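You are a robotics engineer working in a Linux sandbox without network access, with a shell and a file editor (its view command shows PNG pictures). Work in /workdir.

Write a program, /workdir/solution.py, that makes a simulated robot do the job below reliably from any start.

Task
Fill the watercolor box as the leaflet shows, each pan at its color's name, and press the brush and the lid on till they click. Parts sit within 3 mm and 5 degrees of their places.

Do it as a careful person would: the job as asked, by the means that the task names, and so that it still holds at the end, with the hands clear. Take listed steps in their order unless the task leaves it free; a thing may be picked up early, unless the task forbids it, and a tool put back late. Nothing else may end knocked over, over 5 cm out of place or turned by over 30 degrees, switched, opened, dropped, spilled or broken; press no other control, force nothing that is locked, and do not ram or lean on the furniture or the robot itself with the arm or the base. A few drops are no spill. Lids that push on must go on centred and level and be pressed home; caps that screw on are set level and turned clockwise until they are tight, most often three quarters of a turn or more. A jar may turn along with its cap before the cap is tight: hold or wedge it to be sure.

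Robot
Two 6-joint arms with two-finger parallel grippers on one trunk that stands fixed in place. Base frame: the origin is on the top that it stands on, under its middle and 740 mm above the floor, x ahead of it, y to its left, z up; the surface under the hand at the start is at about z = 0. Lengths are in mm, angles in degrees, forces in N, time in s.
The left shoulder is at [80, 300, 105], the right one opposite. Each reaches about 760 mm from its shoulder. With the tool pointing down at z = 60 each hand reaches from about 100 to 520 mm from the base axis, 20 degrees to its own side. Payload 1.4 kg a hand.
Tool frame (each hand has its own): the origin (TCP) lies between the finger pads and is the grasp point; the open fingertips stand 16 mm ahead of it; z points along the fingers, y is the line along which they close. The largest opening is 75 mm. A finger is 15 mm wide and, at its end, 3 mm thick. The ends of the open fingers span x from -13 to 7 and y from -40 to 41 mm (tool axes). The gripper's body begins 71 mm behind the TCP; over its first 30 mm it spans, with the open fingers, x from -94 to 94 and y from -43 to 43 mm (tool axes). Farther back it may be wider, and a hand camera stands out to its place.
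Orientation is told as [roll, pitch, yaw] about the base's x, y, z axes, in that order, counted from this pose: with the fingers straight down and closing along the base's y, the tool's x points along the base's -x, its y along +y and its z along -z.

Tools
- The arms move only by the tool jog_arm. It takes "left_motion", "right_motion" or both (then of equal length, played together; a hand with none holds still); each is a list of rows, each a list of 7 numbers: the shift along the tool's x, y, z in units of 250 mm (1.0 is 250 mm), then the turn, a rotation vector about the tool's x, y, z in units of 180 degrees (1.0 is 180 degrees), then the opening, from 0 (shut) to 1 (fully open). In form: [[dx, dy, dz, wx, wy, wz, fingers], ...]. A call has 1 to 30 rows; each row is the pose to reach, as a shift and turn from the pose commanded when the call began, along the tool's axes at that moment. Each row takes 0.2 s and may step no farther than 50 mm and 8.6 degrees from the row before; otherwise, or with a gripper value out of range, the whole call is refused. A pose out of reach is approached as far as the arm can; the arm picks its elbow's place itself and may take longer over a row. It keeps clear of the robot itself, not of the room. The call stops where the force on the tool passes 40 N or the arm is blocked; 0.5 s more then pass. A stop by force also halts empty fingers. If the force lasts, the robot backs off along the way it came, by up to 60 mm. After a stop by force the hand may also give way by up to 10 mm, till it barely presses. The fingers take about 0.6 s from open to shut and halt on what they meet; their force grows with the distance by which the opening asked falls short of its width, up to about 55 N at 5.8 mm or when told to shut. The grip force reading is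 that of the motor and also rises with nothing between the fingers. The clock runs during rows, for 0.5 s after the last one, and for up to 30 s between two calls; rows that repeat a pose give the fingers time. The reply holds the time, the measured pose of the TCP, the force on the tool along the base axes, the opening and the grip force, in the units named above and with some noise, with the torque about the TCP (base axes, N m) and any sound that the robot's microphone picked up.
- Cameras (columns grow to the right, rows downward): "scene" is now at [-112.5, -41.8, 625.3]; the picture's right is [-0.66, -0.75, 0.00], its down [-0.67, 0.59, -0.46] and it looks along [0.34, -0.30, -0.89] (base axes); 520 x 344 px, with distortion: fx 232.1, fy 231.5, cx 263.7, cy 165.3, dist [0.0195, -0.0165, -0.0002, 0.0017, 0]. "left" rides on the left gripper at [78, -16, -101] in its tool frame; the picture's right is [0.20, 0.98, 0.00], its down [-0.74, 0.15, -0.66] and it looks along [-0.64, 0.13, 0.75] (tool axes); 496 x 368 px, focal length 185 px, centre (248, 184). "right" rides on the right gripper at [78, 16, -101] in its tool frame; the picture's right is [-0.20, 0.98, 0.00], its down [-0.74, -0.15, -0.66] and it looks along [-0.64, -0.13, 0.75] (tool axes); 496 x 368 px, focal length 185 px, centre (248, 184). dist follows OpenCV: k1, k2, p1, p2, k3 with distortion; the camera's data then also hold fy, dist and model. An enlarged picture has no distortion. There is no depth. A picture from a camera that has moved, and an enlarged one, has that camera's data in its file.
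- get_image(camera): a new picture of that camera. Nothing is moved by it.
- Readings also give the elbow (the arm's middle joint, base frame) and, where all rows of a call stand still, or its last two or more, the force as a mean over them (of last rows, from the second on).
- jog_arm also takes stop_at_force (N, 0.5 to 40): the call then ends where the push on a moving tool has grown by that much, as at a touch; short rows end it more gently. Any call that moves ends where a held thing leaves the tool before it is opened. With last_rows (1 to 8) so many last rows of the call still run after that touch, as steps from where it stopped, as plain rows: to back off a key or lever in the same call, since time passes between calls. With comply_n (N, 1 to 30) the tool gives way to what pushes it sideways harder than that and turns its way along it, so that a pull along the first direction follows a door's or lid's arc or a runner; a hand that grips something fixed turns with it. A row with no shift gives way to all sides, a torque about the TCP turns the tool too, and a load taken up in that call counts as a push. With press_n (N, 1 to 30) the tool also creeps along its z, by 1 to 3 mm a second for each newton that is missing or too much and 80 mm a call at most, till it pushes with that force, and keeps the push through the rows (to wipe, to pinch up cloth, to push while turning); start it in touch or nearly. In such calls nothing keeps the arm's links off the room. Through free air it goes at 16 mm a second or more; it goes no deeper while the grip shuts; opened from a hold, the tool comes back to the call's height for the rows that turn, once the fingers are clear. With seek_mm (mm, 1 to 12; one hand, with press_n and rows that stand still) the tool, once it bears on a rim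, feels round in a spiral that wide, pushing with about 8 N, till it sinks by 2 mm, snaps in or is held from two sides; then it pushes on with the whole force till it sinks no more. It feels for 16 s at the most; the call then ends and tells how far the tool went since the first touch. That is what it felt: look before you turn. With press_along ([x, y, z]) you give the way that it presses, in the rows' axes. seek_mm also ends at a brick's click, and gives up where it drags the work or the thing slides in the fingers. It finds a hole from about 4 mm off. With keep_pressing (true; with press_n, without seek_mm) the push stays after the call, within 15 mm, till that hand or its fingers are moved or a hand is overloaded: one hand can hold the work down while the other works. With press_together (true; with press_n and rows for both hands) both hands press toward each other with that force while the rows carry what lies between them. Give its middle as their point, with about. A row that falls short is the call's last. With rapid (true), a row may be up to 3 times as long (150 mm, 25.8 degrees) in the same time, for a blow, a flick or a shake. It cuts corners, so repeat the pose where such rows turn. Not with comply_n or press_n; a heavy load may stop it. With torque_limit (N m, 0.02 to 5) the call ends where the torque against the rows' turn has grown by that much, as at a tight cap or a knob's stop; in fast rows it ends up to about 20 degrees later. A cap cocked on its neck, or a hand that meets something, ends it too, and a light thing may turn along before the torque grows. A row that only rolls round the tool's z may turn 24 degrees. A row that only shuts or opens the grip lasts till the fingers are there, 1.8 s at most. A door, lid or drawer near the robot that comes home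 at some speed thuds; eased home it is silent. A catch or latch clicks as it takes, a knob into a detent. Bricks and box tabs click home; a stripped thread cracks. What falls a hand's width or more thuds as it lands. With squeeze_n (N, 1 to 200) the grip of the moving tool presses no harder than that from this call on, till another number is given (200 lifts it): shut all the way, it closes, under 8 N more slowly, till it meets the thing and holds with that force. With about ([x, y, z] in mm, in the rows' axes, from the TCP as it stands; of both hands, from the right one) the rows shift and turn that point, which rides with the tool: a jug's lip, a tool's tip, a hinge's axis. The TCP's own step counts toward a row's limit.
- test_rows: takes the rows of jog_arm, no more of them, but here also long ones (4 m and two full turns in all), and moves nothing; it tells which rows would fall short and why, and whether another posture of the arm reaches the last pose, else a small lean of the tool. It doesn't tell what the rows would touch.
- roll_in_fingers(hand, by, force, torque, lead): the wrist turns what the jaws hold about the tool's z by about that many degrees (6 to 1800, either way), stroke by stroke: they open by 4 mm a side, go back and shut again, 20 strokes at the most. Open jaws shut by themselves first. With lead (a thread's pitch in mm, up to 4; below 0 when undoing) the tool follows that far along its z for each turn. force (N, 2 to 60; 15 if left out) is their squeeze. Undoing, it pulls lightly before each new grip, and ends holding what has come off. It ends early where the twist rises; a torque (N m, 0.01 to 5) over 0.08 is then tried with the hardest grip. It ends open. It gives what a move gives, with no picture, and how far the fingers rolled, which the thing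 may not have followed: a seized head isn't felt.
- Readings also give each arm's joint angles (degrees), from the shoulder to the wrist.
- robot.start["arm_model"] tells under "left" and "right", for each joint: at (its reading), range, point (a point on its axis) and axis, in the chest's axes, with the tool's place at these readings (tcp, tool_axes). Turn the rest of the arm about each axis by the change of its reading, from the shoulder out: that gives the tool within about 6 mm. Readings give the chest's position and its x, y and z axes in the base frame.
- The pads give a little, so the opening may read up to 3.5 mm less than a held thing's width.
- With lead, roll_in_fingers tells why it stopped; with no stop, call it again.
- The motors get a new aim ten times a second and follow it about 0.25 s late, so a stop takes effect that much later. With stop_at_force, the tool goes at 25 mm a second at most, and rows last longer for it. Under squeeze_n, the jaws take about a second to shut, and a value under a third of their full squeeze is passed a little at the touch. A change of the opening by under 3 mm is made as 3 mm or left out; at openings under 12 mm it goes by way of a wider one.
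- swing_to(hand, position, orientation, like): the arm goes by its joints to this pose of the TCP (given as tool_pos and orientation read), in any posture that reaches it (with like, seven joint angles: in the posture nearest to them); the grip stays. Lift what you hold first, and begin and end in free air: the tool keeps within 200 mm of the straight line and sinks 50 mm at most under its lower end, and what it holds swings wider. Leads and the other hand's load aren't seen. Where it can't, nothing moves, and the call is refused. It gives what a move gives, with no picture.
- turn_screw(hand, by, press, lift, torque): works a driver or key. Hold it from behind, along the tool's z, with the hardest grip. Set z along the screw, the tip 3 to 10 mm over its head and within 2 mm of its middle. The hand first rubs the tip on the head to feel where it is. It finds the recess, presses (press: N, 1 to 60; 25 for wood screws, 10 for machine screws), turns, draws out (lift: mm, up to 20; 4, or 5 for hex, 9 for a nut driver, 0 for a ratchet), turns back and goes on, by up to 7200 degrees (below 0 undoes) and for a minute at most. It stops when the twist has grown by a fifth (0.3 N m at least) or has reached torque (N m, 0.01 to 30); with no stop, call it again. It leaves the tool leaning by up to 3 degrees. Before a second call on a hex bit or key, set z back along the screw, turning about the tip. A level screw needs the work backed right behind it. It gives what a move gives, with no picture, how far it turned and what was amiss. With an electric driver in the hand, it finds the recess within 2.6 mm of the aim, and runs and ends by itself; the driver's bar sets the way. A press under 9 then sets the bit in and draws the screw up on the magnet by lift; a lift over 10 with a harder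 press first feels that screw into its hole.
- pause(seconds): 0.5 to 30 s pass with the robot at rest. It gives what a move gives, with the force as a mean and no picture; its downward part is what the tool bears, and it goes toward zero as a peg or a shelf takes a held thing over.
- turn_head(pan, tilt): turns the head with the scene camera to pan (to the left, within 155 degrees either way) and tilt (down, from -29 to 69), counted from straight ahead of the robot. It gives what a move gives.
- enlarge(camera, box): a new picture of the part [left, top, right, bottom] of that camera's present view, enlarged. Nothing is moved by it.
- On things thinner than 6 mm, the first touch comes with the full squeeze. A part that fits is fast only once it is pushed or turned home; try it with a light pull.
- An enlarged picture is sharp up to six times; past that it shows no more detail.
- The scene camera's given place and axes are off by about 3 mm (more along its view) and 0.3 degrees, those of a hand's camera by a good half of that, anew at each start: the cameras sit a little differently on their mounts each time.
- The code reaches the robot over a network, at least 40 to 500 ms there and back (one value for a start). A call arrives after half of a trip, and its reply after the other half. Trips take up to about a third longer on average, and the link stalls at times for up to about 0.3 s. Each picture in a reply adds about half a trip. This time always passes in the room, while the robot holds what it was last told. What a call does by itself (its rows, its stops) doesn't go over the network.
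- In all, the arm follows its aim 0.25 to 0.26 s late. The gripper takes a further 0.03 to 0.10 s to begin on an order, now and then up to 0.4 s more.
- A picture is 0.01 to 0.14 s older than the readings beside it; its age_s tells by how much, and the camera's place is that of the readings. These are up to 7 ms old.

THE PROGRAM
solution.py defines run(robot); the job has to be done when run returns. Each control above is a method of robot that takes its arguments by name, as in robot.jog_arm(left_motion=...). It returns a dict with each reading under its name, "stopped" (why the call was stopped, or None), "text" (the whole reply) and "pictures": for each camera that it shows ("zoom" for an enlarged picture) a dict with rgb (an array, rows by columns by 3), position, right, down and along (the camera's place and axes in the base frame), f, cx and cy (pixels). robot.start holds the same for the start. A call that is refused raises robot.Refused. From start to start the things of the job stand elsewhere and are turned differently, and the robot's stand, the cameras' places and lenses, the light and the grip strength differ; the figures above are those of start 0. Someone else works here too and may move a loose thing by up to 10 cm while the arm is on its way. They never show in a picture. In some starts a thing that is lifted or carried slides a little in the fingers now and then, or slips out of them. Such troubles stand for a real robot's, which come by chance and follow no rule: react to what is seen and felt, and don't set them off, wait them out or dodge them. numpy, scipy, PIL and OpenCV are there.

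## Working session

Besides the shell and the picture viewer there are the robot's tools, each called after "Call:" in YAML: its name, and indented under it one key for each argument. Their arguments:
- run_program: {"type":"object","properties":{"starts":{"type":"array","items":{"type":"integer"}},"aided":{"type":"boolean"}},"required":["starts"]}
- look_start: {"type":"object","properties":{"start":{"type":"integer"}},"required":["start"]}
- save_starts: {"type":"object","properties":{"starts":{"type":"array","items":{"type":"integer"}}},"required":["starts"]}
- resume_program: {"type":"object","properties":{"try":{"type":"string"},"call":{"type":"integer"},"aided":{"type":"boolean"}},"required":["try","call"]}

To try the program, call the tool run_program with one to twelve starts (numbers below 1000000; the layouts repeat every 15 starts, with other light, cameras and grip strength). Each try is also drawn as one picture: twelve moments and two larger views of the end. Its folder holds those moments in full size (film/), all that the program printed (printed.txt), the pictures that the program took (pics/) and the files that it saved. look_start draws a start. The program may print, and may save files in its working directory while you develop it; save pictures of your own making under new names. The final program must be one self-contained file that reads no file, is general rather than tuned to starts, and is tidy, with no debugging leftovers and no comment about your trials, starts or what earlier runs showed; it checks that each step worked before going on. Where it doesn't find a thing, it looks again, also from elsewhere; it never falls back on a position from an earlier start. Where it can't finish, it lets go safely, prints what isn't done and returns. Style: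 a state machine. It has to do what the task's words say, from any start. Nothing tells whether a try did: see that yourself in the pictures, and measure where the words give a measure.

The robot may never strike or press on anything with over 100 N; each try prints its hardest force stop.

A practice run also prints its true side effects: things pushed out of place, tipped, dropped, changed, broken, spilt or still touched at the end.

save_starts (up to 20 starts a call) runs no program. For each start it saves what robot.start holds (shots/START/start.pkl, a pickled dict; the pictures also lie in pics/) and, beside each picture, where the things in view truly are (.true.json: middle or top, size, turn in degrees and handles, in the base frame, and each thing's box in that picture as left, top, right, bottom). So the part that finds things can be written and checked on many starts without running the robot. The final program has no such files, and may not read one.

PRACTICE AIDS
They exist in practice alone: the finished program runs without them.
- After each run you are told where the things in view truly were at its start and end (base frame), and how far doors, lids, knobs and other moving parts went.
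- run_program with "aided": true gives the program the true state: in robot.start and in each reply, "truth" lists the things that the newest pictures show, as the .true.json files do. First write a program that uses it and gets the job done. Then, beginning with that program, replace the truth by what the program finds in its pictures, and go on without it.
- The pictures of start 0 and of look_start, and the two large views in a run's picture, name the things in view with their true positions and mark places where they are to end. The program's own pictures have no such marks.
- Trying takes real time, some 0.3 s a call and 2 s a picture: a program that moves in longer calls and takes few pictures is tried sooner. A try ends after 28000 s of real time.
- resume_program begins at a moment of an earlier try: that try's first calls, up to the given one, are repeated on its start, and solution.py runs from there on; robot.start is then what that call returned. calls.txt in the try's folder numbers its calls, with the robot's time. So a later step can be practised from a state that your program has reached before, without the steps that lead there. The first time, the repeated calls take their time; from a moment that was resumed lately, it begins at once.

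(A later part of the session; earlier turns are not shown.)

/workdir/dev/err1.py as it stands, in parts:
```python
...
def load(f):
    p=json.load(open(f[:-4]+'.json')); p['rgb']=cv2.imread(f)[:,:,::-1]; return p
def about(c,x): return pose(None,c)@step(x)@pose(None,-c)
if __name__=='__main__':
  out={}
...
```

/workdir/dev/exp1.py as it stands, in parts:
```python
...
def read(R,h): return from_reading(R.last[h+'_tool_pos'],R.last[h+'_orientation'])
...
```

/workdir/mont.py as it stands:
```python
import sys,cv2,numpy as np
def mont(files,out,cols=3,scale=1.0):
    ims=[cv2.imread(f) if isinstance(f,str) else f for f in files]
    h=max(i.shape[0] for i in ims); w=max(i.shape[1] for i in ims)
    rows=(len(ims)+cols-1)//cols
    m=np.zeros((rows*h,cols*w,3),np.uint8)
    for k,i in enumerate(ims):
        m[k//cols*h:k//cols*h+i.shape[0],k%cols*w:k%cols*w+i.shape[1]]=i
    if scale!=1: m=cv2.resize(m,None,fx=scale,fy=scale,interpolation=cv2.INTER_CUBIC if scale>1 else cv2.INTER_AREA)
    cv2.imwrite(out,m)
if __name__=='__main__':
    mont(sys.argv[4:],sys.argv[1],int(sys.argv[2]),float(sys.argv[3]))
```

View /workdir/pics/a.png

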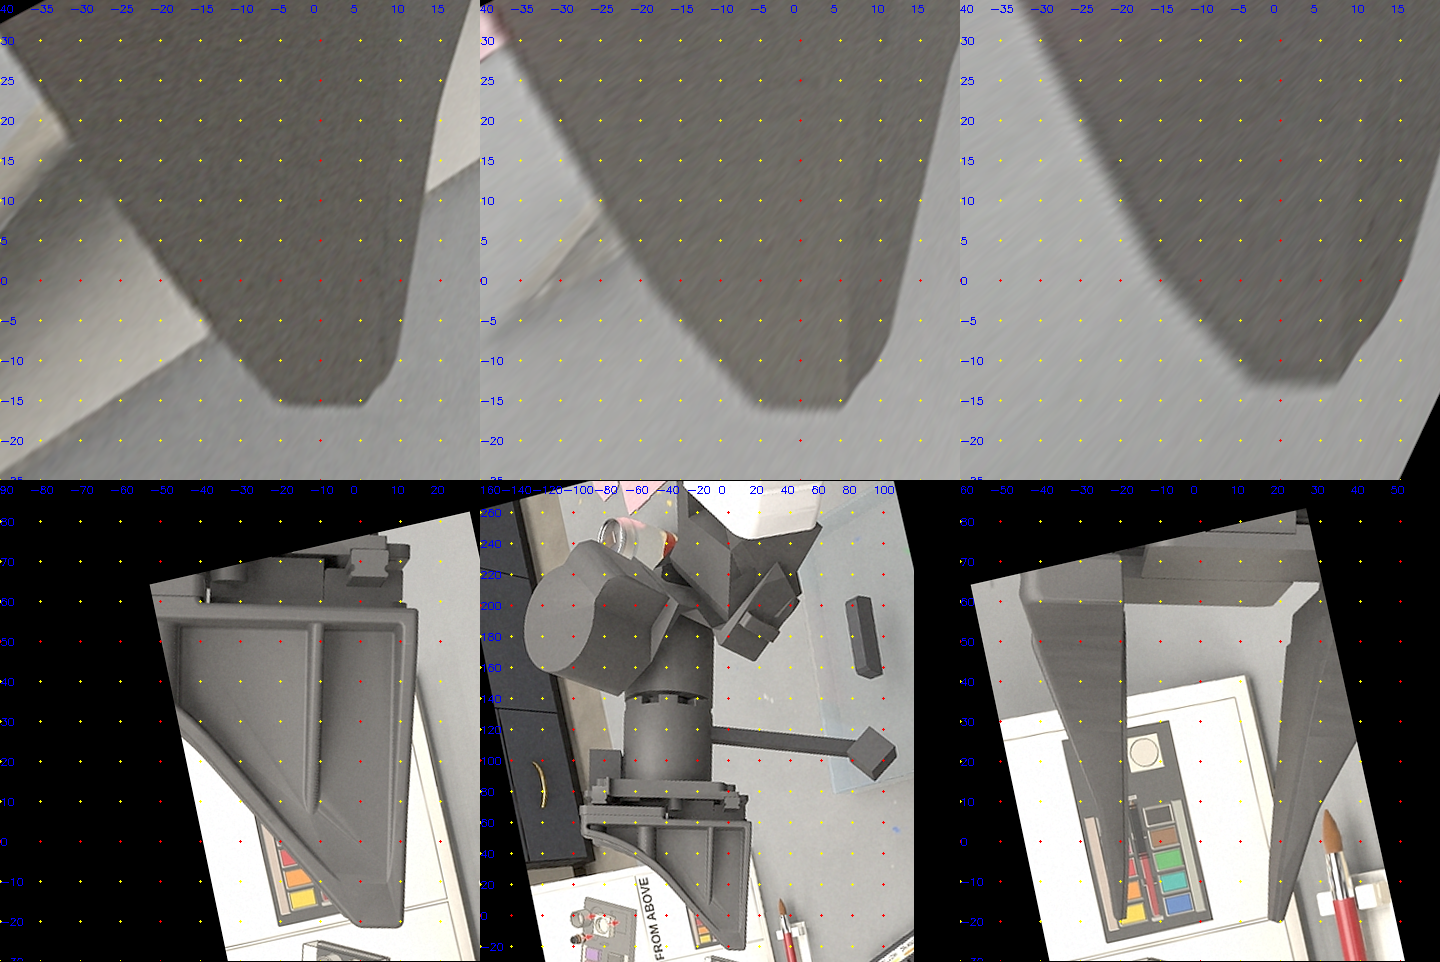

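```bash
mkdir -p /workdir/src; cd /workdir/src; cat > p1_geometry.py <<'EOF'
"""Fill the watercolor box as its leaflet shows, and close it.

The head camera finds the things. The hand cameras then measure each part and the tray from
close by; these looks also calibrate the arms, whose readings are some degrees off. A state
machine takes one part after the other through find, plan, pick, place and check.

Lengths are in mm and angles in degrees. A pose is a 4 x 4 matrix. The frame of a thing has its
origin under its middle, on the surface that it stands on, and z upward.
"""
import itertools
from dataclasses import dataclass, field

import cv2
import numpy as np
from scipy.optimize import least_squares
from scipy.spatial.transform import Rotation

# ---------------------------------------------------------------------------------------------
# Poses
# ---------------------------------------------------------------------------------------------

X, Y, Z = 0, 1, 2
DOWN = np.diag([-1.0, 1.0, -1.0, 1.0])  # the tool with its fingers straight down


def shift(x=0.0, y=0.0, z=0.0):
    pose = np.eye(4)
    pose[:3, 3] = x, y, z
    return pose


def turn(axis, degrees):
    """The turn about a coordinate axis; an array of angles gives an array of poses."""
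    angle = np.radians(degrees)
    pose = np.zeros(np.shape(angle) + (4, 4))
    i, j = (axis + 1) % 3, (axis + 2) % 3
    pose[..., axis, axis] = pose[..., 3, 3] = 1
    pose[..., i, i] = pose[..., j, j] = np.cos(angle)
    pose[..., j, i] = np.sin(angle)
    pose[..., i, j] = -np.sin(angle)
    return pose


def flat(x, y, yaw, z=0.0):
    """The pose of a thing that stands level."""
    return shift(x, y, z) @ turn(Z, yaw)


def nudge(motion):
    """The pose for a shift and a rotation vector."""
    pose = shift(*motion[:3])
    pose[:3, :3] = Rotation.from_rotvec(motion[3:], degrees=True).as_matrix()
    return pose


def motion_of(pose):
    return np.r_[pose[:3, 3], Rotation.from_matrix(pose[:3, :3]).as_rotvec(degrees=True)]


def inverse(pose):
    return np.linalg.inv(pose)


def carry(pose, points):
    """The points, given in the frame of the pose, in the frame around it."""
    return np.asarray(points, float) @ np.swapaxes(pose[..., :3, :3], -1, -2) + (
        pose[..., None, :3, 3] if pose.ndim > 2 else pose[:3, 3])


def yaw_of(pose):
    return float(np.degrees(np.arctan2(pose[1, 0], pose[0, 0])))


def tilt_of(pose):
    return float(np.degrees(np.arccos(np.clip(pose[2, 2], -1, 1))))


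def levelled(pose, z=0.0):
    return flat(pose[0, 3], pose[1, 3], yaw_of(pose), z)


def wrap(degrees, period=360.0):
    return (degrees + period / 2) % period - period / 2


def apart(a, b):
    """The level distance between two poses."""
    return float(np.hypot(*(a[:2, 3] - b[:2, 3])))


def grid(*axes):
    return np.array(list(itertools.product(*axes)), float)


# ---------------------------------------------------------------------------------------------
# The robot's build
# ---------------------------------------------------------------------------------------------

SIDE = {"left": 1, "right": -1}
JOINT_AXES = (Z, Y, Y, Y, X, Z)
LINKS = ((20, 0, 0), (0, 0, 264), (-60, 0, 245), (0, 0, 74), (0, 0, 0), (44, 0, 166.5))
JOINT_LOW = np.array([-148.0, -88.0, 22.0, -88.0, -88.0, -118.0])
JOINT_HIGH = np.array([148.0, 118.0, 175.0, 88.0, 88.0, 118.0])
OPENING = 75.0
FINGER_REACH = 16.0  # how far the fingertips stand ahead of the TCP

# Balls (x, y, z, radius) that cover each link, in the frame of the joint before it.
LINK_BALLS = (
    [(0, 0, -60, 50), (20, 0, 0, 52)],
    [(0, 0, z, 40) for z in (50, 95, 140, 185, 225)] + [(0, 0, 264, 50)],
    [(-35, 0, 20, 48)] + [(-60, 0, z, 38) for z in (60, 100, 140, 180, 215)],
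    [(0, 0, 0, 44), (0, 0, 38, 42), (-48, 0, 74, 42), (18, 0, 74, 34)],
    [(0, 0, 25, 33), (0, 0, 58, 33)],
)
POLE_BALLS = np.array([(0, 0, 10, 52)] + [(-0.25 * z, 0, z, 38) for z in range(50, 700, 40)])


def arm_base(hand):
    return shift(60, 300 * SIDE[hand], 105)


def joint_frames(hand, joints):
    """The frames of the six joints and of the tool; also for an array of postures."""
    joints = np.asarray(joints, float)
    frames, pose = [], arm_base(hand)
    for i, (axis, link) in enumerate(zip(JOINT_AXES, LINKS)):
        frames.append(pose @ turn(axis, joints[..., i]))
        pose = frames[-1] @ shift(*link)
    return frames + [pose]


def tool_pose(hand, joints):
    return joint_frames(hand, joints)[-1]


def joints_for(hand, pose):
    """The elbow-up posture for a tool pose (or an array of them); NaN where it is too far."""
    wrist = pose[..., :3, 3] - 44 * pose[..., :3, 0] - 166.5 * pose[..., :3, 2]
    wrist = wrist - arm_base(hand)[:3, 3]
    swing = np.arctan2(wrist[..., 1], wrist[..., 0])
    axes = turn(Z, -np.degrees(swing)) @ pose
    pitch = np.arctan2(axes[..., 0, 2], axes[..., 2, 2]) % (2 * np.pi)
    out = np.hypot(wrist[..., 0], wrist[..., 1]) - 20 - 74 * np.sin(pitch)
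    up = wrist[..., 2] - 74 * np.cos(pitch)
    upper, fore = 264.0, np.hypot(60, 245)
    cosine = (out ** 2 + up ** 2 - upper ** 2 - fore ** 2) / (2 * upper * fore)
    bend = np.arccos(np.where(abs(cosine) <= 1, cosine, np.nan))
    shoulder = np.arctan2(out, up) - np.arctan2(fore * np.sin(bend), upper + fore * cosine)
    elbow = bend + np.arctan2(60, 245)
    return np.degrees(np.stack([
        swing, shoulder, elbow, pitch - shoulder - elbow,
        -np.arcsin(np.clip(axes[..., 1, 2], -1, 1)),
        np.arctan2(axes[..., 1, 0], axes[..., 1, 1])], -1))


def joint_room(joints):
    """How far the posture keeps from the nearest joint limit; below zero if out of reach."""
    room = np.minimum(joints - JOINT_LOW, JOINT_HIGH - joints).min(-1)
    return np.nan_to_num(room, nan=-100.0)


def hand_balls(hand, width):
    """Balls that cover the gripper, its fingers and its camera, in the tool's frame."""
    balls = [(x, y, -74, 19) for x in (-76, -43, -10) for y in (-26, 0, 26)]
    balls += [(92, -17 * SIDE[hand], -110, 20), (60, -14 * SIDE[hand], -112, 10),
              (25, -8 * SIDE[hand], -115, 10)]
    # At each height over the fingertip: its thickness, and how far back it spans.
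    for height, thick, back in ((0, 3, -5.5), (3, 3.5, -8), (6, 4, -10), (10, 4.6, -13),
                                (14, 5.2, -16), (19, 6, -20), (25, 7, -25), (33, 9.5, -32),
                                (43, 13, -41), (55, 17, -56), (70, 24, -92)):
        radius = thick / 2
        count = 1 + int(np.ceil((12 - back - thick) / (thick + 2)))
        front = 5.5 + min(height, 6) * 0.2 + height * 0.04
        for x in np.linspace(back + radius, front - radius, count):
            for side in (1, -1):
                balls.append((x, side * (width / 2 + radius),
                              FINGER_REACH - max(height, radius), radius))
    return np.array(balls, float)


def body_balls(hand, joints, tool_balls):
    """The middles and radii of all balls of an arm in a posture (or an array of postures)."""
    frames = joint_frames(hand, joints)
    groups = [np.array(balls, float) for balls in LINK_BALLS] + [tool_balls]
    middles = [carry(frame, balls[:, :3])
               for frame, balls in zip(frames[:5] + frames[6:], groups)]
    return np.concatenate(middles, -2), np.concatenate([balls[:, 3] for balls in groups])


EOF
cat > p2_pictures.py <<'EOF'
# ---------------------------------------------------------------------------------------------
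# Pictures
# ---------------------------------------------------------------------------------------------

class View:
    """A picture without distortion, with its lens and the pose that was read for its camera."""

    def __init__(self, rgb, lens, camera):
        self.rgb = rgb
        self.focal, self.middle = lens[0], np.array(lens[1:], float)
        self.camera = camera
        self.size = np.array(rgb.shape[1::-1])
        self.layers = {}

    @classmethod
    def of(cls, picture):
        axes = np.array([picture["right"], picture["down"], picture["along"]], float).T
        camera = shift(*picture["position"])
        camera[:3, :3] = Rotation.from_matrix(axes).as_matrix()
        rgb, lens = np.ascontiguousarray(picture["rgb"]), [picture[k] for k in ("f", "cx", "cy")]
        if picture.get("dist") is not None:
            ideal = np.array([[lens[0], 0, lens[1] - 0.5], [0, lens[0], lens[2] - 0.5], [0, 0, 1]])
            real = ideal.copy()
            real[1, 1] = picture.get("fy", lens[0])
            rgb = cv2.undistort(rgb, real, np.array(picture["dist"], float), None, ideal)
        return cls(rgb, lens, camera)

    @classmethod
    def joined(cls, views):
        """One picture from overlapping enlargements of the same view."""
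        focal = views[0].focal
        low = np.min([-v.middle * focal / v.focal for v in views], 0)
        high = np.max([(v.size - v.middle) * focal / v.focal for v in views], 0)
        size = tuple(int(n) for n in high - low)
        total, weights = np.zeros(size[::-1] + (3,), np.float32), np.zeros(size[::-1], np.float32)
        for view in views:
            scale = focal / view.focal
            offset = (0.5 - view.middle) * scale - low - 0.5
            warp = np.array([[scale, 0, offset[0]], [0, scale, offset[1]]])
            ramps = [np.minimum(np.arange(n), np.arange(n)[::-1]) + 0.01 for n in view.size]
            weight = cv2.warpAffine(np.outer(ramps[1], ramps[0]).astype(np.float32), warp, size)
            total += weight[..., None] * cv2.warpAffine(
                view.rgb, warp, size, flags=cv2.INTER_CUBIC, borderMode=cv2.BORDER_REPLICATE)
            weights += weight
        rgb = total / np.maximum(weights, 1e-9)[..., None]
        return cls(np.clip(rgb + 0.5, 0, 255).astype(np.uint8), (focal, *-low), views[0].camera)

    def pixels(self, points):
        """Where points, given in the camera's frame, show."""
        return self.middle + self.focal * points[..., :2] / np.maximum(points[..., 2:], 1.0)

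    def show(self, points):
        """Where points, given in the base frame, show."""
        return self.pixels(carry(inverse(self.camera), points))

    def holds(self, pixels, border=0.0):
        return ((pixels >= border) & (pixels <= self.size - border)).all(-1)

    def on_level(self, pixels, z):
        """The points at height z that show at these pixels."""
        rays = (np.asarray(pixels, float) - self.middle) / self.focal
        rays = np.concatenate([rays, np.ones(rays.shape[:-1] + (1,))], -1) @ self.camera[:3, :3].T
        eye = self.camera[:3, 3]
        return eye + rays * (z - eye[2]) / np.minimum(rays[..., 2:], -1e-3)

    def layer(self, kind, blur=0.8):
        """The picture as one channel with even noise: "white" is high for white alone."""
        if (kind, blur) not in self.layers:
            rgb = self.rgb.astype(np.float32)
            channel = rgb.min(2) if kind == "white" else rgb.mean(2)
            self.layers[kind, blur] = cv2.GaussianBlur(np.sqrt(channel + 5), (0, 0), blur)
        return self.layers[kind, blur]


def sample(image, pixels):
    """The image's values at an array of pixels of any shape."""
    where = (np.clip(pixels, -1e4, 1e4).reshape(-1, 2) - 0.5).astype(np.float32)
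    count = len(where)
    where = np.pad(where, ((0, -count % 512 or 512), (0, 0))).reshape(-1, 512, 2)
    values = cv2.remap(image, where, None, cv2.INTER_LINEAR, borderMode=cv2.BORDER_REPLICATE)
    return values.reshape((-1,) + image.shape[2:])[:count].reshape(
        pixels.shape[:-1] + image.shape[2:])


def robot_mask(view, postures, margin=12.0):
    """Where the robot itself may show in a picture of the head camera."""
    mask = np.zeros(view.rgb.shape[:2], np.uint8)
    groups = [body_balls(hand, joints, hand_balls(hand, OPENING))
              for hand, joints in postures.items()] + [(POLE_BALLS[:, :3], POLE_BALLS[:, 3])]
    rays = np.random.default_rng(0).normal(size=(60, 3))
    rays /= np.linalg.norm(rays, axis=1, keepdims=True)
    for middles, radii in groups:
        for middle, radius in zip(carry(inverse(view.camera), middles), radii):
            skin = middle + rays * (radius + margin)
            skin = skin[skin[:, 2] > 30]
            if len(skin) > 2:
                cv2.fillConvexPoly(mask, cv2.convexHull(view.pixels(skin).astype(np.int32)), 1)
    return mask


def placed(points, places):
    """The points of a level thing at each of several places (x, y, yaw)."""
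    poses = turn(Z, places[:, 2])
    poses[:, :2, 3] = places[:, :2]
    return carry(poses, points)


def climb(score, place, step, rounds=7):
    """The best place (x, y, yaw) near the given one, by ever finer steps, and its score."""
    moves = grid(*[(-1, -0.5, 0, 0.5, 1)] * 3) * step
    for i in range(rounds):
        places = place + moves * 0.55 ** i
        scores = score(places)
        place = places[scores.argmax()]
    return place, float(scores.max())


# ---------------------------------------------------------------------------------------------
# The leaflet's stand, the one tall thing that the arms have to get round
# ---------------------------------------------------------------------------------------------

LEAFLET_WIDTH, LEAFLET_HEIGHT, LEAFLET_LEAN = 420.0, 297.0, 30.0
LEAFLET_SHEET = turn(X, 90 - LEAFLET_LEAN)  # x along its foot, y up the sheet, z out of its face


def leaflet_points(inset):
    """Points along the sheet's four edges, moved inward by inset."""
    steps = np.linspace(0.03, 0.97, 16)
    xs, ys = (steps - 0.5) * LEAFLET_WIDTH, steps * LEAFLET_HEIGHT
    side = LEAFLET_WIDTH / 2 - inset
    return carry(LEAFLET_SHEET, np.vstack([
        grid(xs, (inset, LEAFLET_HEIGHT - inset), (0,)), grid((-side, side), ys, (0,))]))


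def find_leaflet(views, masks):
    """The pose of the sheet's foot: where its outline parts bright paper from darker things."""
    face = carry(LEAFLET_SHEET, grid(np.linspace(-190, 190, 9), np.linspace(20, 277, 7), (0,)))
    papers = []
    for view, mask in zip(views, masks):
        rgb = cv2.GaussianBlur(view.rgb.astype(np.float32), (0, 0), 0.7)
        table = table_colour(view, mask)
        paper = np.clip(((rgb / table).min(2) - 1.05) / 0.2, 0, 1).astype(np.float32)
        papers.append((view, paper, 1 - mask.astype(np.float32)))

    def scorer(inset):
        def score(places):
            total = 0
            inner, outer, middle = (placed(points, places) for points in
                                    (leaflet_points(inset), leaflet_points(-inset), face))
            for view, paper, free in papers:
                pixels = [view.show(points) for points in (inner, outer, middle)]
                seen = [sample(free, p) * view.holds(p) for p in pixels]
                values = [sample(paper, p) for p in pixels]
                total = total + (seen[0] * seen[1] * (1.5 * values[0] - values[1] - 0.5)).mean(1)
                total = total + (seen[2] * (values[2] - 0.5)).mean(1)
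            return total / len(papers)
        return score

    places = grid(np.arange(200, 901, 25), np.arange(-700, 701, 25), np.arange(-180, 180, 8))
    facing = np.radians(places[:, 2] - 90)
    places = places[places[:, 0] * np.cos(facing) + places[:, 1] * np.sin(facing) < 60]
    scores = np.concatenate([scorer(18)(part) for part in np.array_split(places, 30)])
    best = [climb(scorer(6), climb(scorer(14), place, (16, 16, 5), 3)[0], (8, 8, 2), 4)
            for place in places[np.argsort(-scores)[:12]]]
    place, score = max(best, key=lambda found: found[1])
    return flat(*place), score


def table_colour(view, mask):
    """The colour of the bare top in front of the robot."""
    pixels = view.show(grid(np.arange(60, 560, 20), np.arange(-240, 241, 20), (0,)))
    pixels = pixels[view.holds(pixels) & (sample(mask, pixels) == 0)]
    return np.median(sample(view.rgb, pixels), 0).astype(np.float32)


EOF
cat > ../dev/lib.py <<'EOF'
import glob,sys,pickle,json,time
sys.path.insert(0,'/workdir')
from mont import mont
for f in sorted(glob.glob('/workdir/src/p*.py')): exec(compile(open(f).read(),f,'exec'))
np.set_printoptions(suppress=True,linewidth=200,precision=2)
def q6(hand,j):
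    s=-SIDE[hand]
    return np.array([s*j[0],j[1],j[3],j[4],s*(j[5]-90),s*j[6]])
def start(s): return pickle.load(open(f'/workdir/shots/{s}/start.pkl','rb'))
def truth(s):
    th={}
    for c in ['scene','left','right']:
        for t in json.load(open(f'/workdir/shots/{s}/pics/000_{c}.true.json'))['things']: th[t['name']]=t
    return th
def loadpic(f):
    p=json.load(open(f[:-4]+'.json')); p['rgb']=cv2.imread(f)[:,:,::-1]; return View.of(p)
def dots(im,px,col=(0,255,0),s=1,r=10):
    for u in px.reshape(-1,2):
        if abs(u).max()<5000: cv2.circle(im,(int((u[0]*s-.5)*16),int((u[1]*s-.5)*16)),r,col,-1,cv2.LINE_AA,4)
    return im
def bgr(v,s=1): return cv2.resize(v.rgb[:,:,::-1],None,fx=s,fy=s,interpolation=cv2.INTER_CUBIC)
EOF
cd ../dev; cat > t.py <<'EOF'
from lib import *
ims=[];out={}
for s in range(15):
    d=start(s); v=View.of(d['pictures']['scene']); m=robot_mask(v,{h:q6(h,d[h+'_joint angles']) for h in SIDE})
    t=time.time(); T,sc=find_leaflet([v],[m]); print(s,T[:2,3],round(yaw_of(T),1),round(sc,2),round(time.time()-t,1)); out[s]=T
    im=bgr(v); cs,_=cv2.findContours(m,cv2.RETR_LIST,cv2.CHAIN_APPROX_NONE); cv2.drawContours(im,cs,-1,(255,0,0),1)
    ims.append(dots(im,v.show(carry(T,leaflet_points(0))),(0,0,255),r=25))
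mont(ims,'../pics/a.png',4,0.85); pickle.dump(out,open('leaflets.pkl','wb'))
EOF
python3 t.py
```

```text
0 [ 491.8  -309.81] -91.4 0.56 1.7
1 [388.66 436.53] 46.4 0.49 1.6
2 [543.82 181.42] -1.1 0.98 1.8
3 [ 484.21 -244.93] -92.0 0.57 1.6
4 [534.01 188.34] -3.4 0.92 1.6
5 [488.07 104.62] -90.4 1.16 1.7
6 [565.91 196.47] -2.7 0.95 2.0
7 [550. 188.] 0.1 0.96 2.0
8 [ 488.49 -290.47] -91.8 0.61 1.9
9 [ 442.31 -256.32] -90.2 0.59 2.1
10 [617.49 141.92] 9.8 0.47 1.9
11 [ 486.71 -328.38] -90.4 0.55 2.2
12 [ 506.1 -210.5] -89.7 0.62 2.1
13 [ 488.77 -325.73] -90.0 0.5 2.0
14 [ 502.61 -303.92] -90.9 0.57 2.1
```

View /workdir/pics/a.png

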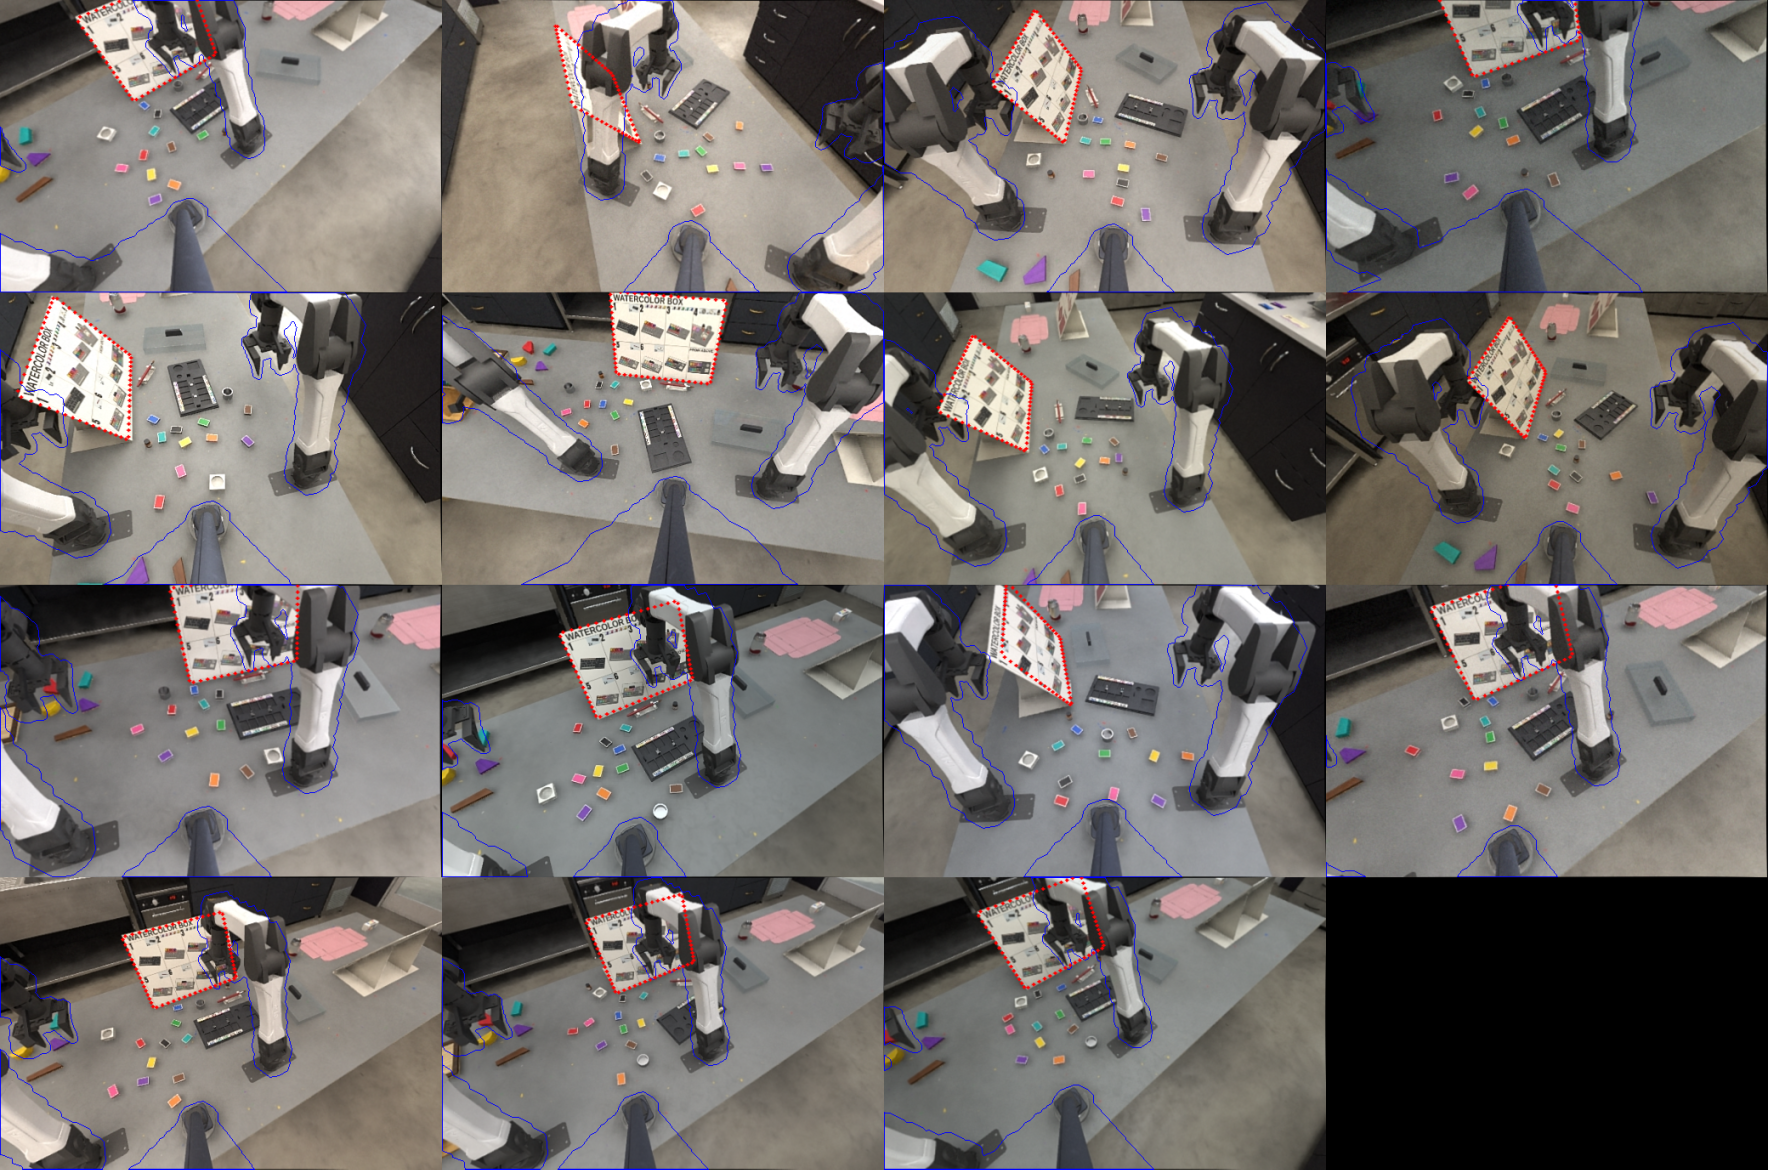

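```bash
cd /workdir/src; python3 - <<'EOF'
s=open('p1_geometry.py').read()
s=s.replace("[(-35, 0, 20, 48)] +","[(-45, 0, 8, 48)] +")
s=s.replace("[(0, 0, 10, 52)] + [(-0.25 * z, 0, z, 38) for z in range(50, 700, 40)]","[(0, 0, 10, 52)] + [(-0.3 * z, 0, z, 30) for z in range(50, 500, 30)]")
open('p1_geometry.py','w').write(s)
EOF
cat > p3_things.py <<'EOF'
# ---------------------------------------------------------------------------------------------
# The things of the job
# ---------------------------------------------------------------------------------------------

DECK, FLOOR = 11.5, 6.0  # heights of the tray's deck and of its pockets' floors
PAN_COLUMNS, PAN_ROW = np.arange(-102.0, 15.0, 29.0), 31.0
CLIP_COLUMNS = (-66.0, -6.0)
BRUSH_AXIS = 17.0  # height of the brush's axis on its rest
LID_TOP = 42.0
WARM_ROW = ("yellow", "orange", "red", "pink", "purple")
COOL_ROW = ("blue", "teal", "green", "brown", "black")
COLOURS = WARM_ROW + COOL_ROW


def block(size, at=(0, 0, 0), rounding=0.0):
    """A box (pose, half size, radius of its upright edges) that stands on the point at."""
    return shift(at[0], at[1], at[2] + size[2] / 2), np.array(size) / 2, rounding


BLOCKS = {
    "pan": [block((24, 36, 14))],
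    "vial": [block((20, 20, 30), rounding=10)],
    "cup": [block((38, 38, 28), rounding=19)],
    "dish": [block((44, 44, 18))],
    "brush": [block((150, 10, 10), (0, 0, -5))],
    "rest": [block((88, 26, 4))] + [block((10, 24, 17), (x, 0, 0)) for x in (-34, 34)],
    "lid": [block((261, 141, LID_TOP)), block((64, 16, 18), (0, 0, LID_TOP))],
    "tray": [block((262, 142, DECK))] + [block((8, 16, 28), (x, 0, 0)) for x in CLIP_COLUMNS]
    + [block((4, 14, 25), (x, 0, 0)) for x in (-114.5, 42.5)],
    "leaflet": [(LEAFLET_SHEET @ shift(0, LEAFLET_HEIGHT / 2, -3),
                 np.array([LEAFLET_WIDTH / 2, LEAFLET_HEIGHT / 2, 3]), 0.0),
                block((420, 190, 3), (0, 95, 0)), block((240, 130, 90), (0, 122, 0)),
                block((240, 55, 180), (0, 135, 0))],
}


@dataclass
class Thing:
    name: str
    kind: str
    pose: np.ndarray = None  # where it was last seen, if anywhere
    seat: np.ndarray = None  # its place in the tray's frame
    done: bool = False
    tries: int = 0


def job_parts():
    """The parts in the order of the leaflet's steps."""
    parts = []
    for row, y in ((WARM_ROW, PAN_ROW), (COOL_ROW, -PAN_ROW)):
        # The pans beside the clips go in first, while the fingers have room at their long sides.
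        parts += [Thing(row[i], "pan", seat=shift(PAN_COLUMNS[i], y, FLOOR))
                  for i in (1, 3, 0, 2, 4)]
    return parts + [Thing("vial", "vial", seat=shift(53, 35, FLOOR)),
                    Thing("dish", "dish", seat=shift(96, -30, FLOOR)),
                    Thing("cup", "cup", seat=shift(99, 31, FLOOR)),
                    Thing("brush", "brush", seat=shift(-36, 0, 20)),
                    Thing("lid", "lid", seat=shift(0, 0, FLOOR))]


def twins(kind):
    """The turns after which a thing of this kind looks and serves the same."""
    if kind == "brush":
        return turn(X, np.arange(-60, 61, 15))
    return turn(Z, np.arange(0, 360, {"pan": 180, "lid": 180, "dish": 90}.get(kind, 15)))


@dataclass
class Grip:
    tool: np.ndarray  # the tool's pose in the thing's frame
    width: float
    cost: float


def grips(kind):
    """The ways to hold a thing. The tool leans about its closing line only, to reach far."""
    # The tool's turn, the width there, the fingertips' height and their shifts along the side.
    sides = {
        "pan": [(0, 36, 7.5, (0, 5, -5)), (90, 24, 7.5, (0, 6, -6))],
        "vial": [(0, 20, 8, (0,))],
        "cup": [(0, 38, 12, (0,))],
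        "dish": [(0, 44, 8, (0, 8))],
        "brush": [(yaw, 10, -5, (0, 10, -10)) for yaw in (0, 180)],
        "lid": [(0, 16, LID_TOP + 4, (0, 12))],
    }[kind]
    found = []
    for yaw, width, height, offsets in sides:
        for offset, lean in itertools.product(offsets, (0, 10, -10, 20, -20, 25, 30, -30, 35)):
            tip = shift(-offset, 0, height + 5.5 * np.sin(np.radians(abs(lean))))
            tool = turn(Z, yaw) @ tip @ turn(Y, -lean) @ DOWN @ shift(z=-FINGER_REACH)
            found.append(Grip(tool, width, (lean / 15) ** 2 + abs(offset) / 4))
    return found


def gaps(middles, radii, blocks):
    """The least distance from each ball to any of the blocks (pose, half size, rounding)."""
    least = np.full(middles.shape[:-1], 1e3)
    for pose, half, rounding in blocks:
        over = abs(carry(inverse(pose), middles)) - half
        beside = over[..., :2] + rounding
        beside = (np.linalg.norm(np.maximum(beside, 0), axis=-1)
                  + np.minimum(beside.max(-1), 0) - rounding)
        both = np.stack([beside, over[..., 2]], -1)
        least = np.minimum(least, np.linalg.norm(np.maximum(both, 0), axis=-1)
                           + np.minimum(both.max(-1), 0))
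    return least - radii


def blocks_of(kind, pose):
    return [(pose @ local, half, rounding) for local, half, rounding in BLOCKS[kind]]


EOF
cd ../dev; cat > feas.py <<'EOF'
from lib import *
LF=pickle.load(open('leaflets.pkl','rb'))
def layout(s):
    th=truth(s); parts=job_parts(); key={'vial':'amber vial','cup':'steel water cup','dish':'square mixing dish','brush':'travel brush','lid':'clear lid'}
    P=lambda t,z=0:flat(t['centre'][0],t['centre'][1],t['yaw'],z)
    for p in parts:
        t=th.get(key.get(p.name,p.name+' paint pan'))
        if t: p.pose=P(t,17 if p.kind=='brush' else 0)
    return P(th['watercolor tray']),parts
def clear(hand,T,w,blocks):
    q=joints_for(hand,T); room=joint_room(q); ok=room>3; c=np.full(len(T),-99.)
    if ok.any():
        m,r=body_balls(hand,q[ok],hand_balls(hand,w))
        g=np.minimum(gaps(m,r,blocks),m[...,2]-r)
        g=np.minimum(g,(np.linalg.norm(m[:,8:,None]-POLE_BALLS[:,:3],axis=-1)-POLE_BALLS[:,3]).min(-1).min()*0+1e3)
        c[ok]=(g-np.where(r>9,6,0.3))[:,2:].min(1)
    return c,room
if __name__=='__main__':
  for s in map(int,sys.argv[1:]):
    tray,parts=layout(s); line=f'{s}: '
    rest=[levelled(p.pose) for p in parts if p.kind=='brush' and p.pose is not None]
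    for p in parts:
        if p.pose is None: line+=p.name+':? '; continue
        B=blocks_of('tray',tray)+blocks_of('leaflet',LF[s])+sum([blocks_of(o.kind,o.pose) for o in parts if o is not p and o.pose is not None],[])+sum([blocks_of('rest',r) for r in rest],[])
        best=None; pk=set(); pl=set(); S=twins(p.kind)
        for h in SIDE:
            for g in grips(p.kind):
                if best and g.cost>=best[0]: continue
                a,_=clear(h,p.pose@S@g.tool,g.width+12,B); b,_=clear(h,tray@p.seat@S@g.tool,g.width+3,B)
                lean=round(np.degrees(np.arcsin(g.tool[2,0]))*-1)
                if a.max()>0: pk.add((h[0],lean))
                if b.max()>0: pl.add((h[0],lean))
                if a.max()>0 and b.max()>0: best=(g.cost,f'{h[0]}{lean}w{g.width}'+('' if g.cost==(lean/15)**2 else 'o'))
        line+=p.name+':'+(best[1] if best else f'[NO pick{sorted(pk)} place{sorted(pl)}]'.replace("'",'').replace(', ','').replace('(','').replace(')',' '))+' '
        p.pose=tray@p.seat
    print(line,flush=True)
EOF
time (python3 feas.py 0 1 2 3 4 5 6 7 > f1.txt & python3 feas.py 8 9 10 11 12 13 14 > f2.txt; wait); cat f1.txt f2.txt
```

```text
0: orange:r0w24 pink:r0w24 yellow:r0w36 red:r0w36 purple:r0w36 teal:r0w24 brown:r0w24 blue:r0w36 green:r0w36 black:r0w36 vial:r0w20 dish:r0w44 cup:r0w38 brush:r0w10 lid:r0w16 
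1: orange:l20w24 pink:l0w24 yellow:l0w36 red:l0w36 purple:[NO pick[l20 l25 l30 l35 r-30 r-20 r-10 r0 r10 r20 r25 r30 r35 ] place[l10 l20 l25 l30 l35 ]] teal:l0w24 brown:l0w24 blue:l0w36 green:l0w36 black:l20w36 vial:l20w20 dish:l30w44 cup:l30w38 brush:l10w10 lid:[NO pick[] place[l10 l20 l25 l30 l35 ]] 
2: orange:r20w24 pink:r10w24 yellow:r25w36 red:r20w36 purple:r10w36 teal:r10w24 brown:r0w24 blue:r20w36 green:r0w36 black:r10w36 vial:r-10w20 dish:r35w44 cup:r25w38 brush:l25w10 lid:[NO pick[] place[r10 r20 r25 r30 r35 ]] 
3: orange:r0w24 pink:r0w24 yellow:r0w36 red:l20w36 purple:r0w36 teal:l0w24 brown:r0w24 blue:r10w36 green:r0w36 black:r0w36 vial:r0w20 dish:r20w44 cup:r0w38 brush:r0w10 lid:r0w16 
4: orange:r0w24 pink:r-10w24 yellow:l0w36 red:r10w36 purple:r20w36 teal:r0w24 brown:r0w24 blue:l20w36 green:r0w36 black:r20w36 vial:r25w20 dish:r30w44 cup:l35w38 brush:r10w10 lid:[NO pick[] place[l30 l35 r20 r25 r30 r35 ]] 
5: orange:l0w24 pink:l0w24 yellow:l0w36 red:l0w36 purple:? teal:l0w24 brown:l0w24 blue:l0w36 green:l0w36 black:l0w36 vial:l0w20 dish:l0w44 cup:l0w38 brush:l0w10 lid:r0w16 
6: orange:r0w24 pink:r0w24 yellow:r0w36 red:r0w36 purple:r0w36 teal:r10w24 brown:r10w24 blue:r0w36 green:r0w36 black:r10w36o vial:r0w20 dish:r25w44 cup:r20w38 brush:r10w10 lid:[NO pick[] place[r-30 r-20 r10 r20 r25 r30 r35 ]] 
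7: orange:r20w24 pink:r10w24 yellow:r20w36 red:r10w36 purple:r10w36 teal:r30w24 brown:r20w24 blue:[NO pick[l-30 l-20 l-10 l0 l10 l20 l25 l30 l35 r-30 r-20 r-10 r0 r10 r20 r25 r30 r35 ] place[]] green:r30w36 black:r0w36 vial:r0w20 dish:l20w44 cup:l-10w38 brush:r10w10 lid:[NO pick[] place[r-30 r-20 r-10 r20 r25 r30 r35 ]] 
8: orange:r0w24 pink:r10w24 yellow:r0w36 red:r0w36 purple:r0w36 teal:r0w24 brown:r0w24 blue:r0w36 green:r0w36 black:r0w36 vial:r0w20 dish:r0w44 cup:r0w38 brush:r0w10 lid:r0w16 
9: orange:l0w24 pink:r0w24 yellow:l10w36 red:r10w36 purple:r0w36 teal:r0w24 brown:r0w24 blue:l0w36 green:r0w36 black:r0w36 vial:r0w20 dish:r0w44 cup:r0w38 brush:r0w10 lid:r0w16 
10: orange:r20w24 pink:r10w24 yellow:r25w36 red:r10w36 purple:r10w36 teal:l10w24 brown:r0w24 blue:l10w36 green:l0w36 black:r10w36 vial:r0w20 dish:r20w44 cup:r0w38 brush:? lid:[NO pick[] place[l-30 r0 r10 r20 r25 r30 r35 ]] 
11: orange:r0w24 pink:r0w24 yellow:r0w36 red:l30w36 purple:r0w36 teal:r0w24 brown:r0w24 blue:r0w36 green:r0w36 black:r0w36 vial:r0w20 dish:r0w44 cup:r0w38 brush:r0w10 lid:r0w16 
12: orange:r0w24 pink:r-10w24 yellow:r10w36 red:r10w36 purple:r0w36 teal:l0w24 brown:r0w24 blue:r10w36 green:r0w36 black:r0w36 vial:r0w20 dish:[NO pick[l-30 l-20 l-10 l0 l10 l20 l25 l30 l35 ] place[r-30 r-20 r-10 r0 r10 r20 r25 r30 r35 ]] cup:r0w38 brush:r0w10 lid:r0w16 
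13: orange:r0w24 pink:r0w24 yellow:r10w36 red:r0w36 purple:r0w36 teal:r0w24 brown:r0w24 blue:r10w36 green:r0w36 black:r0w36 vial:r30w20 dish:r20w44 cup:r0w38 brush:r0w10 lid:r10w16 
14: orange:r0w24 pink:r0w24 yellow:r0w36 red:r10w36 purple:r0w36 teal:r0w24 brown:r0w24 blue:r0w36 green:r0w36 black:r0w36 vial:r0w20 dish:r0w44 cup:r0w38 brush:r0w10 lid:r0w16 
real	0m21.652s
user	0m38.488s
sys	0m0.340s
```

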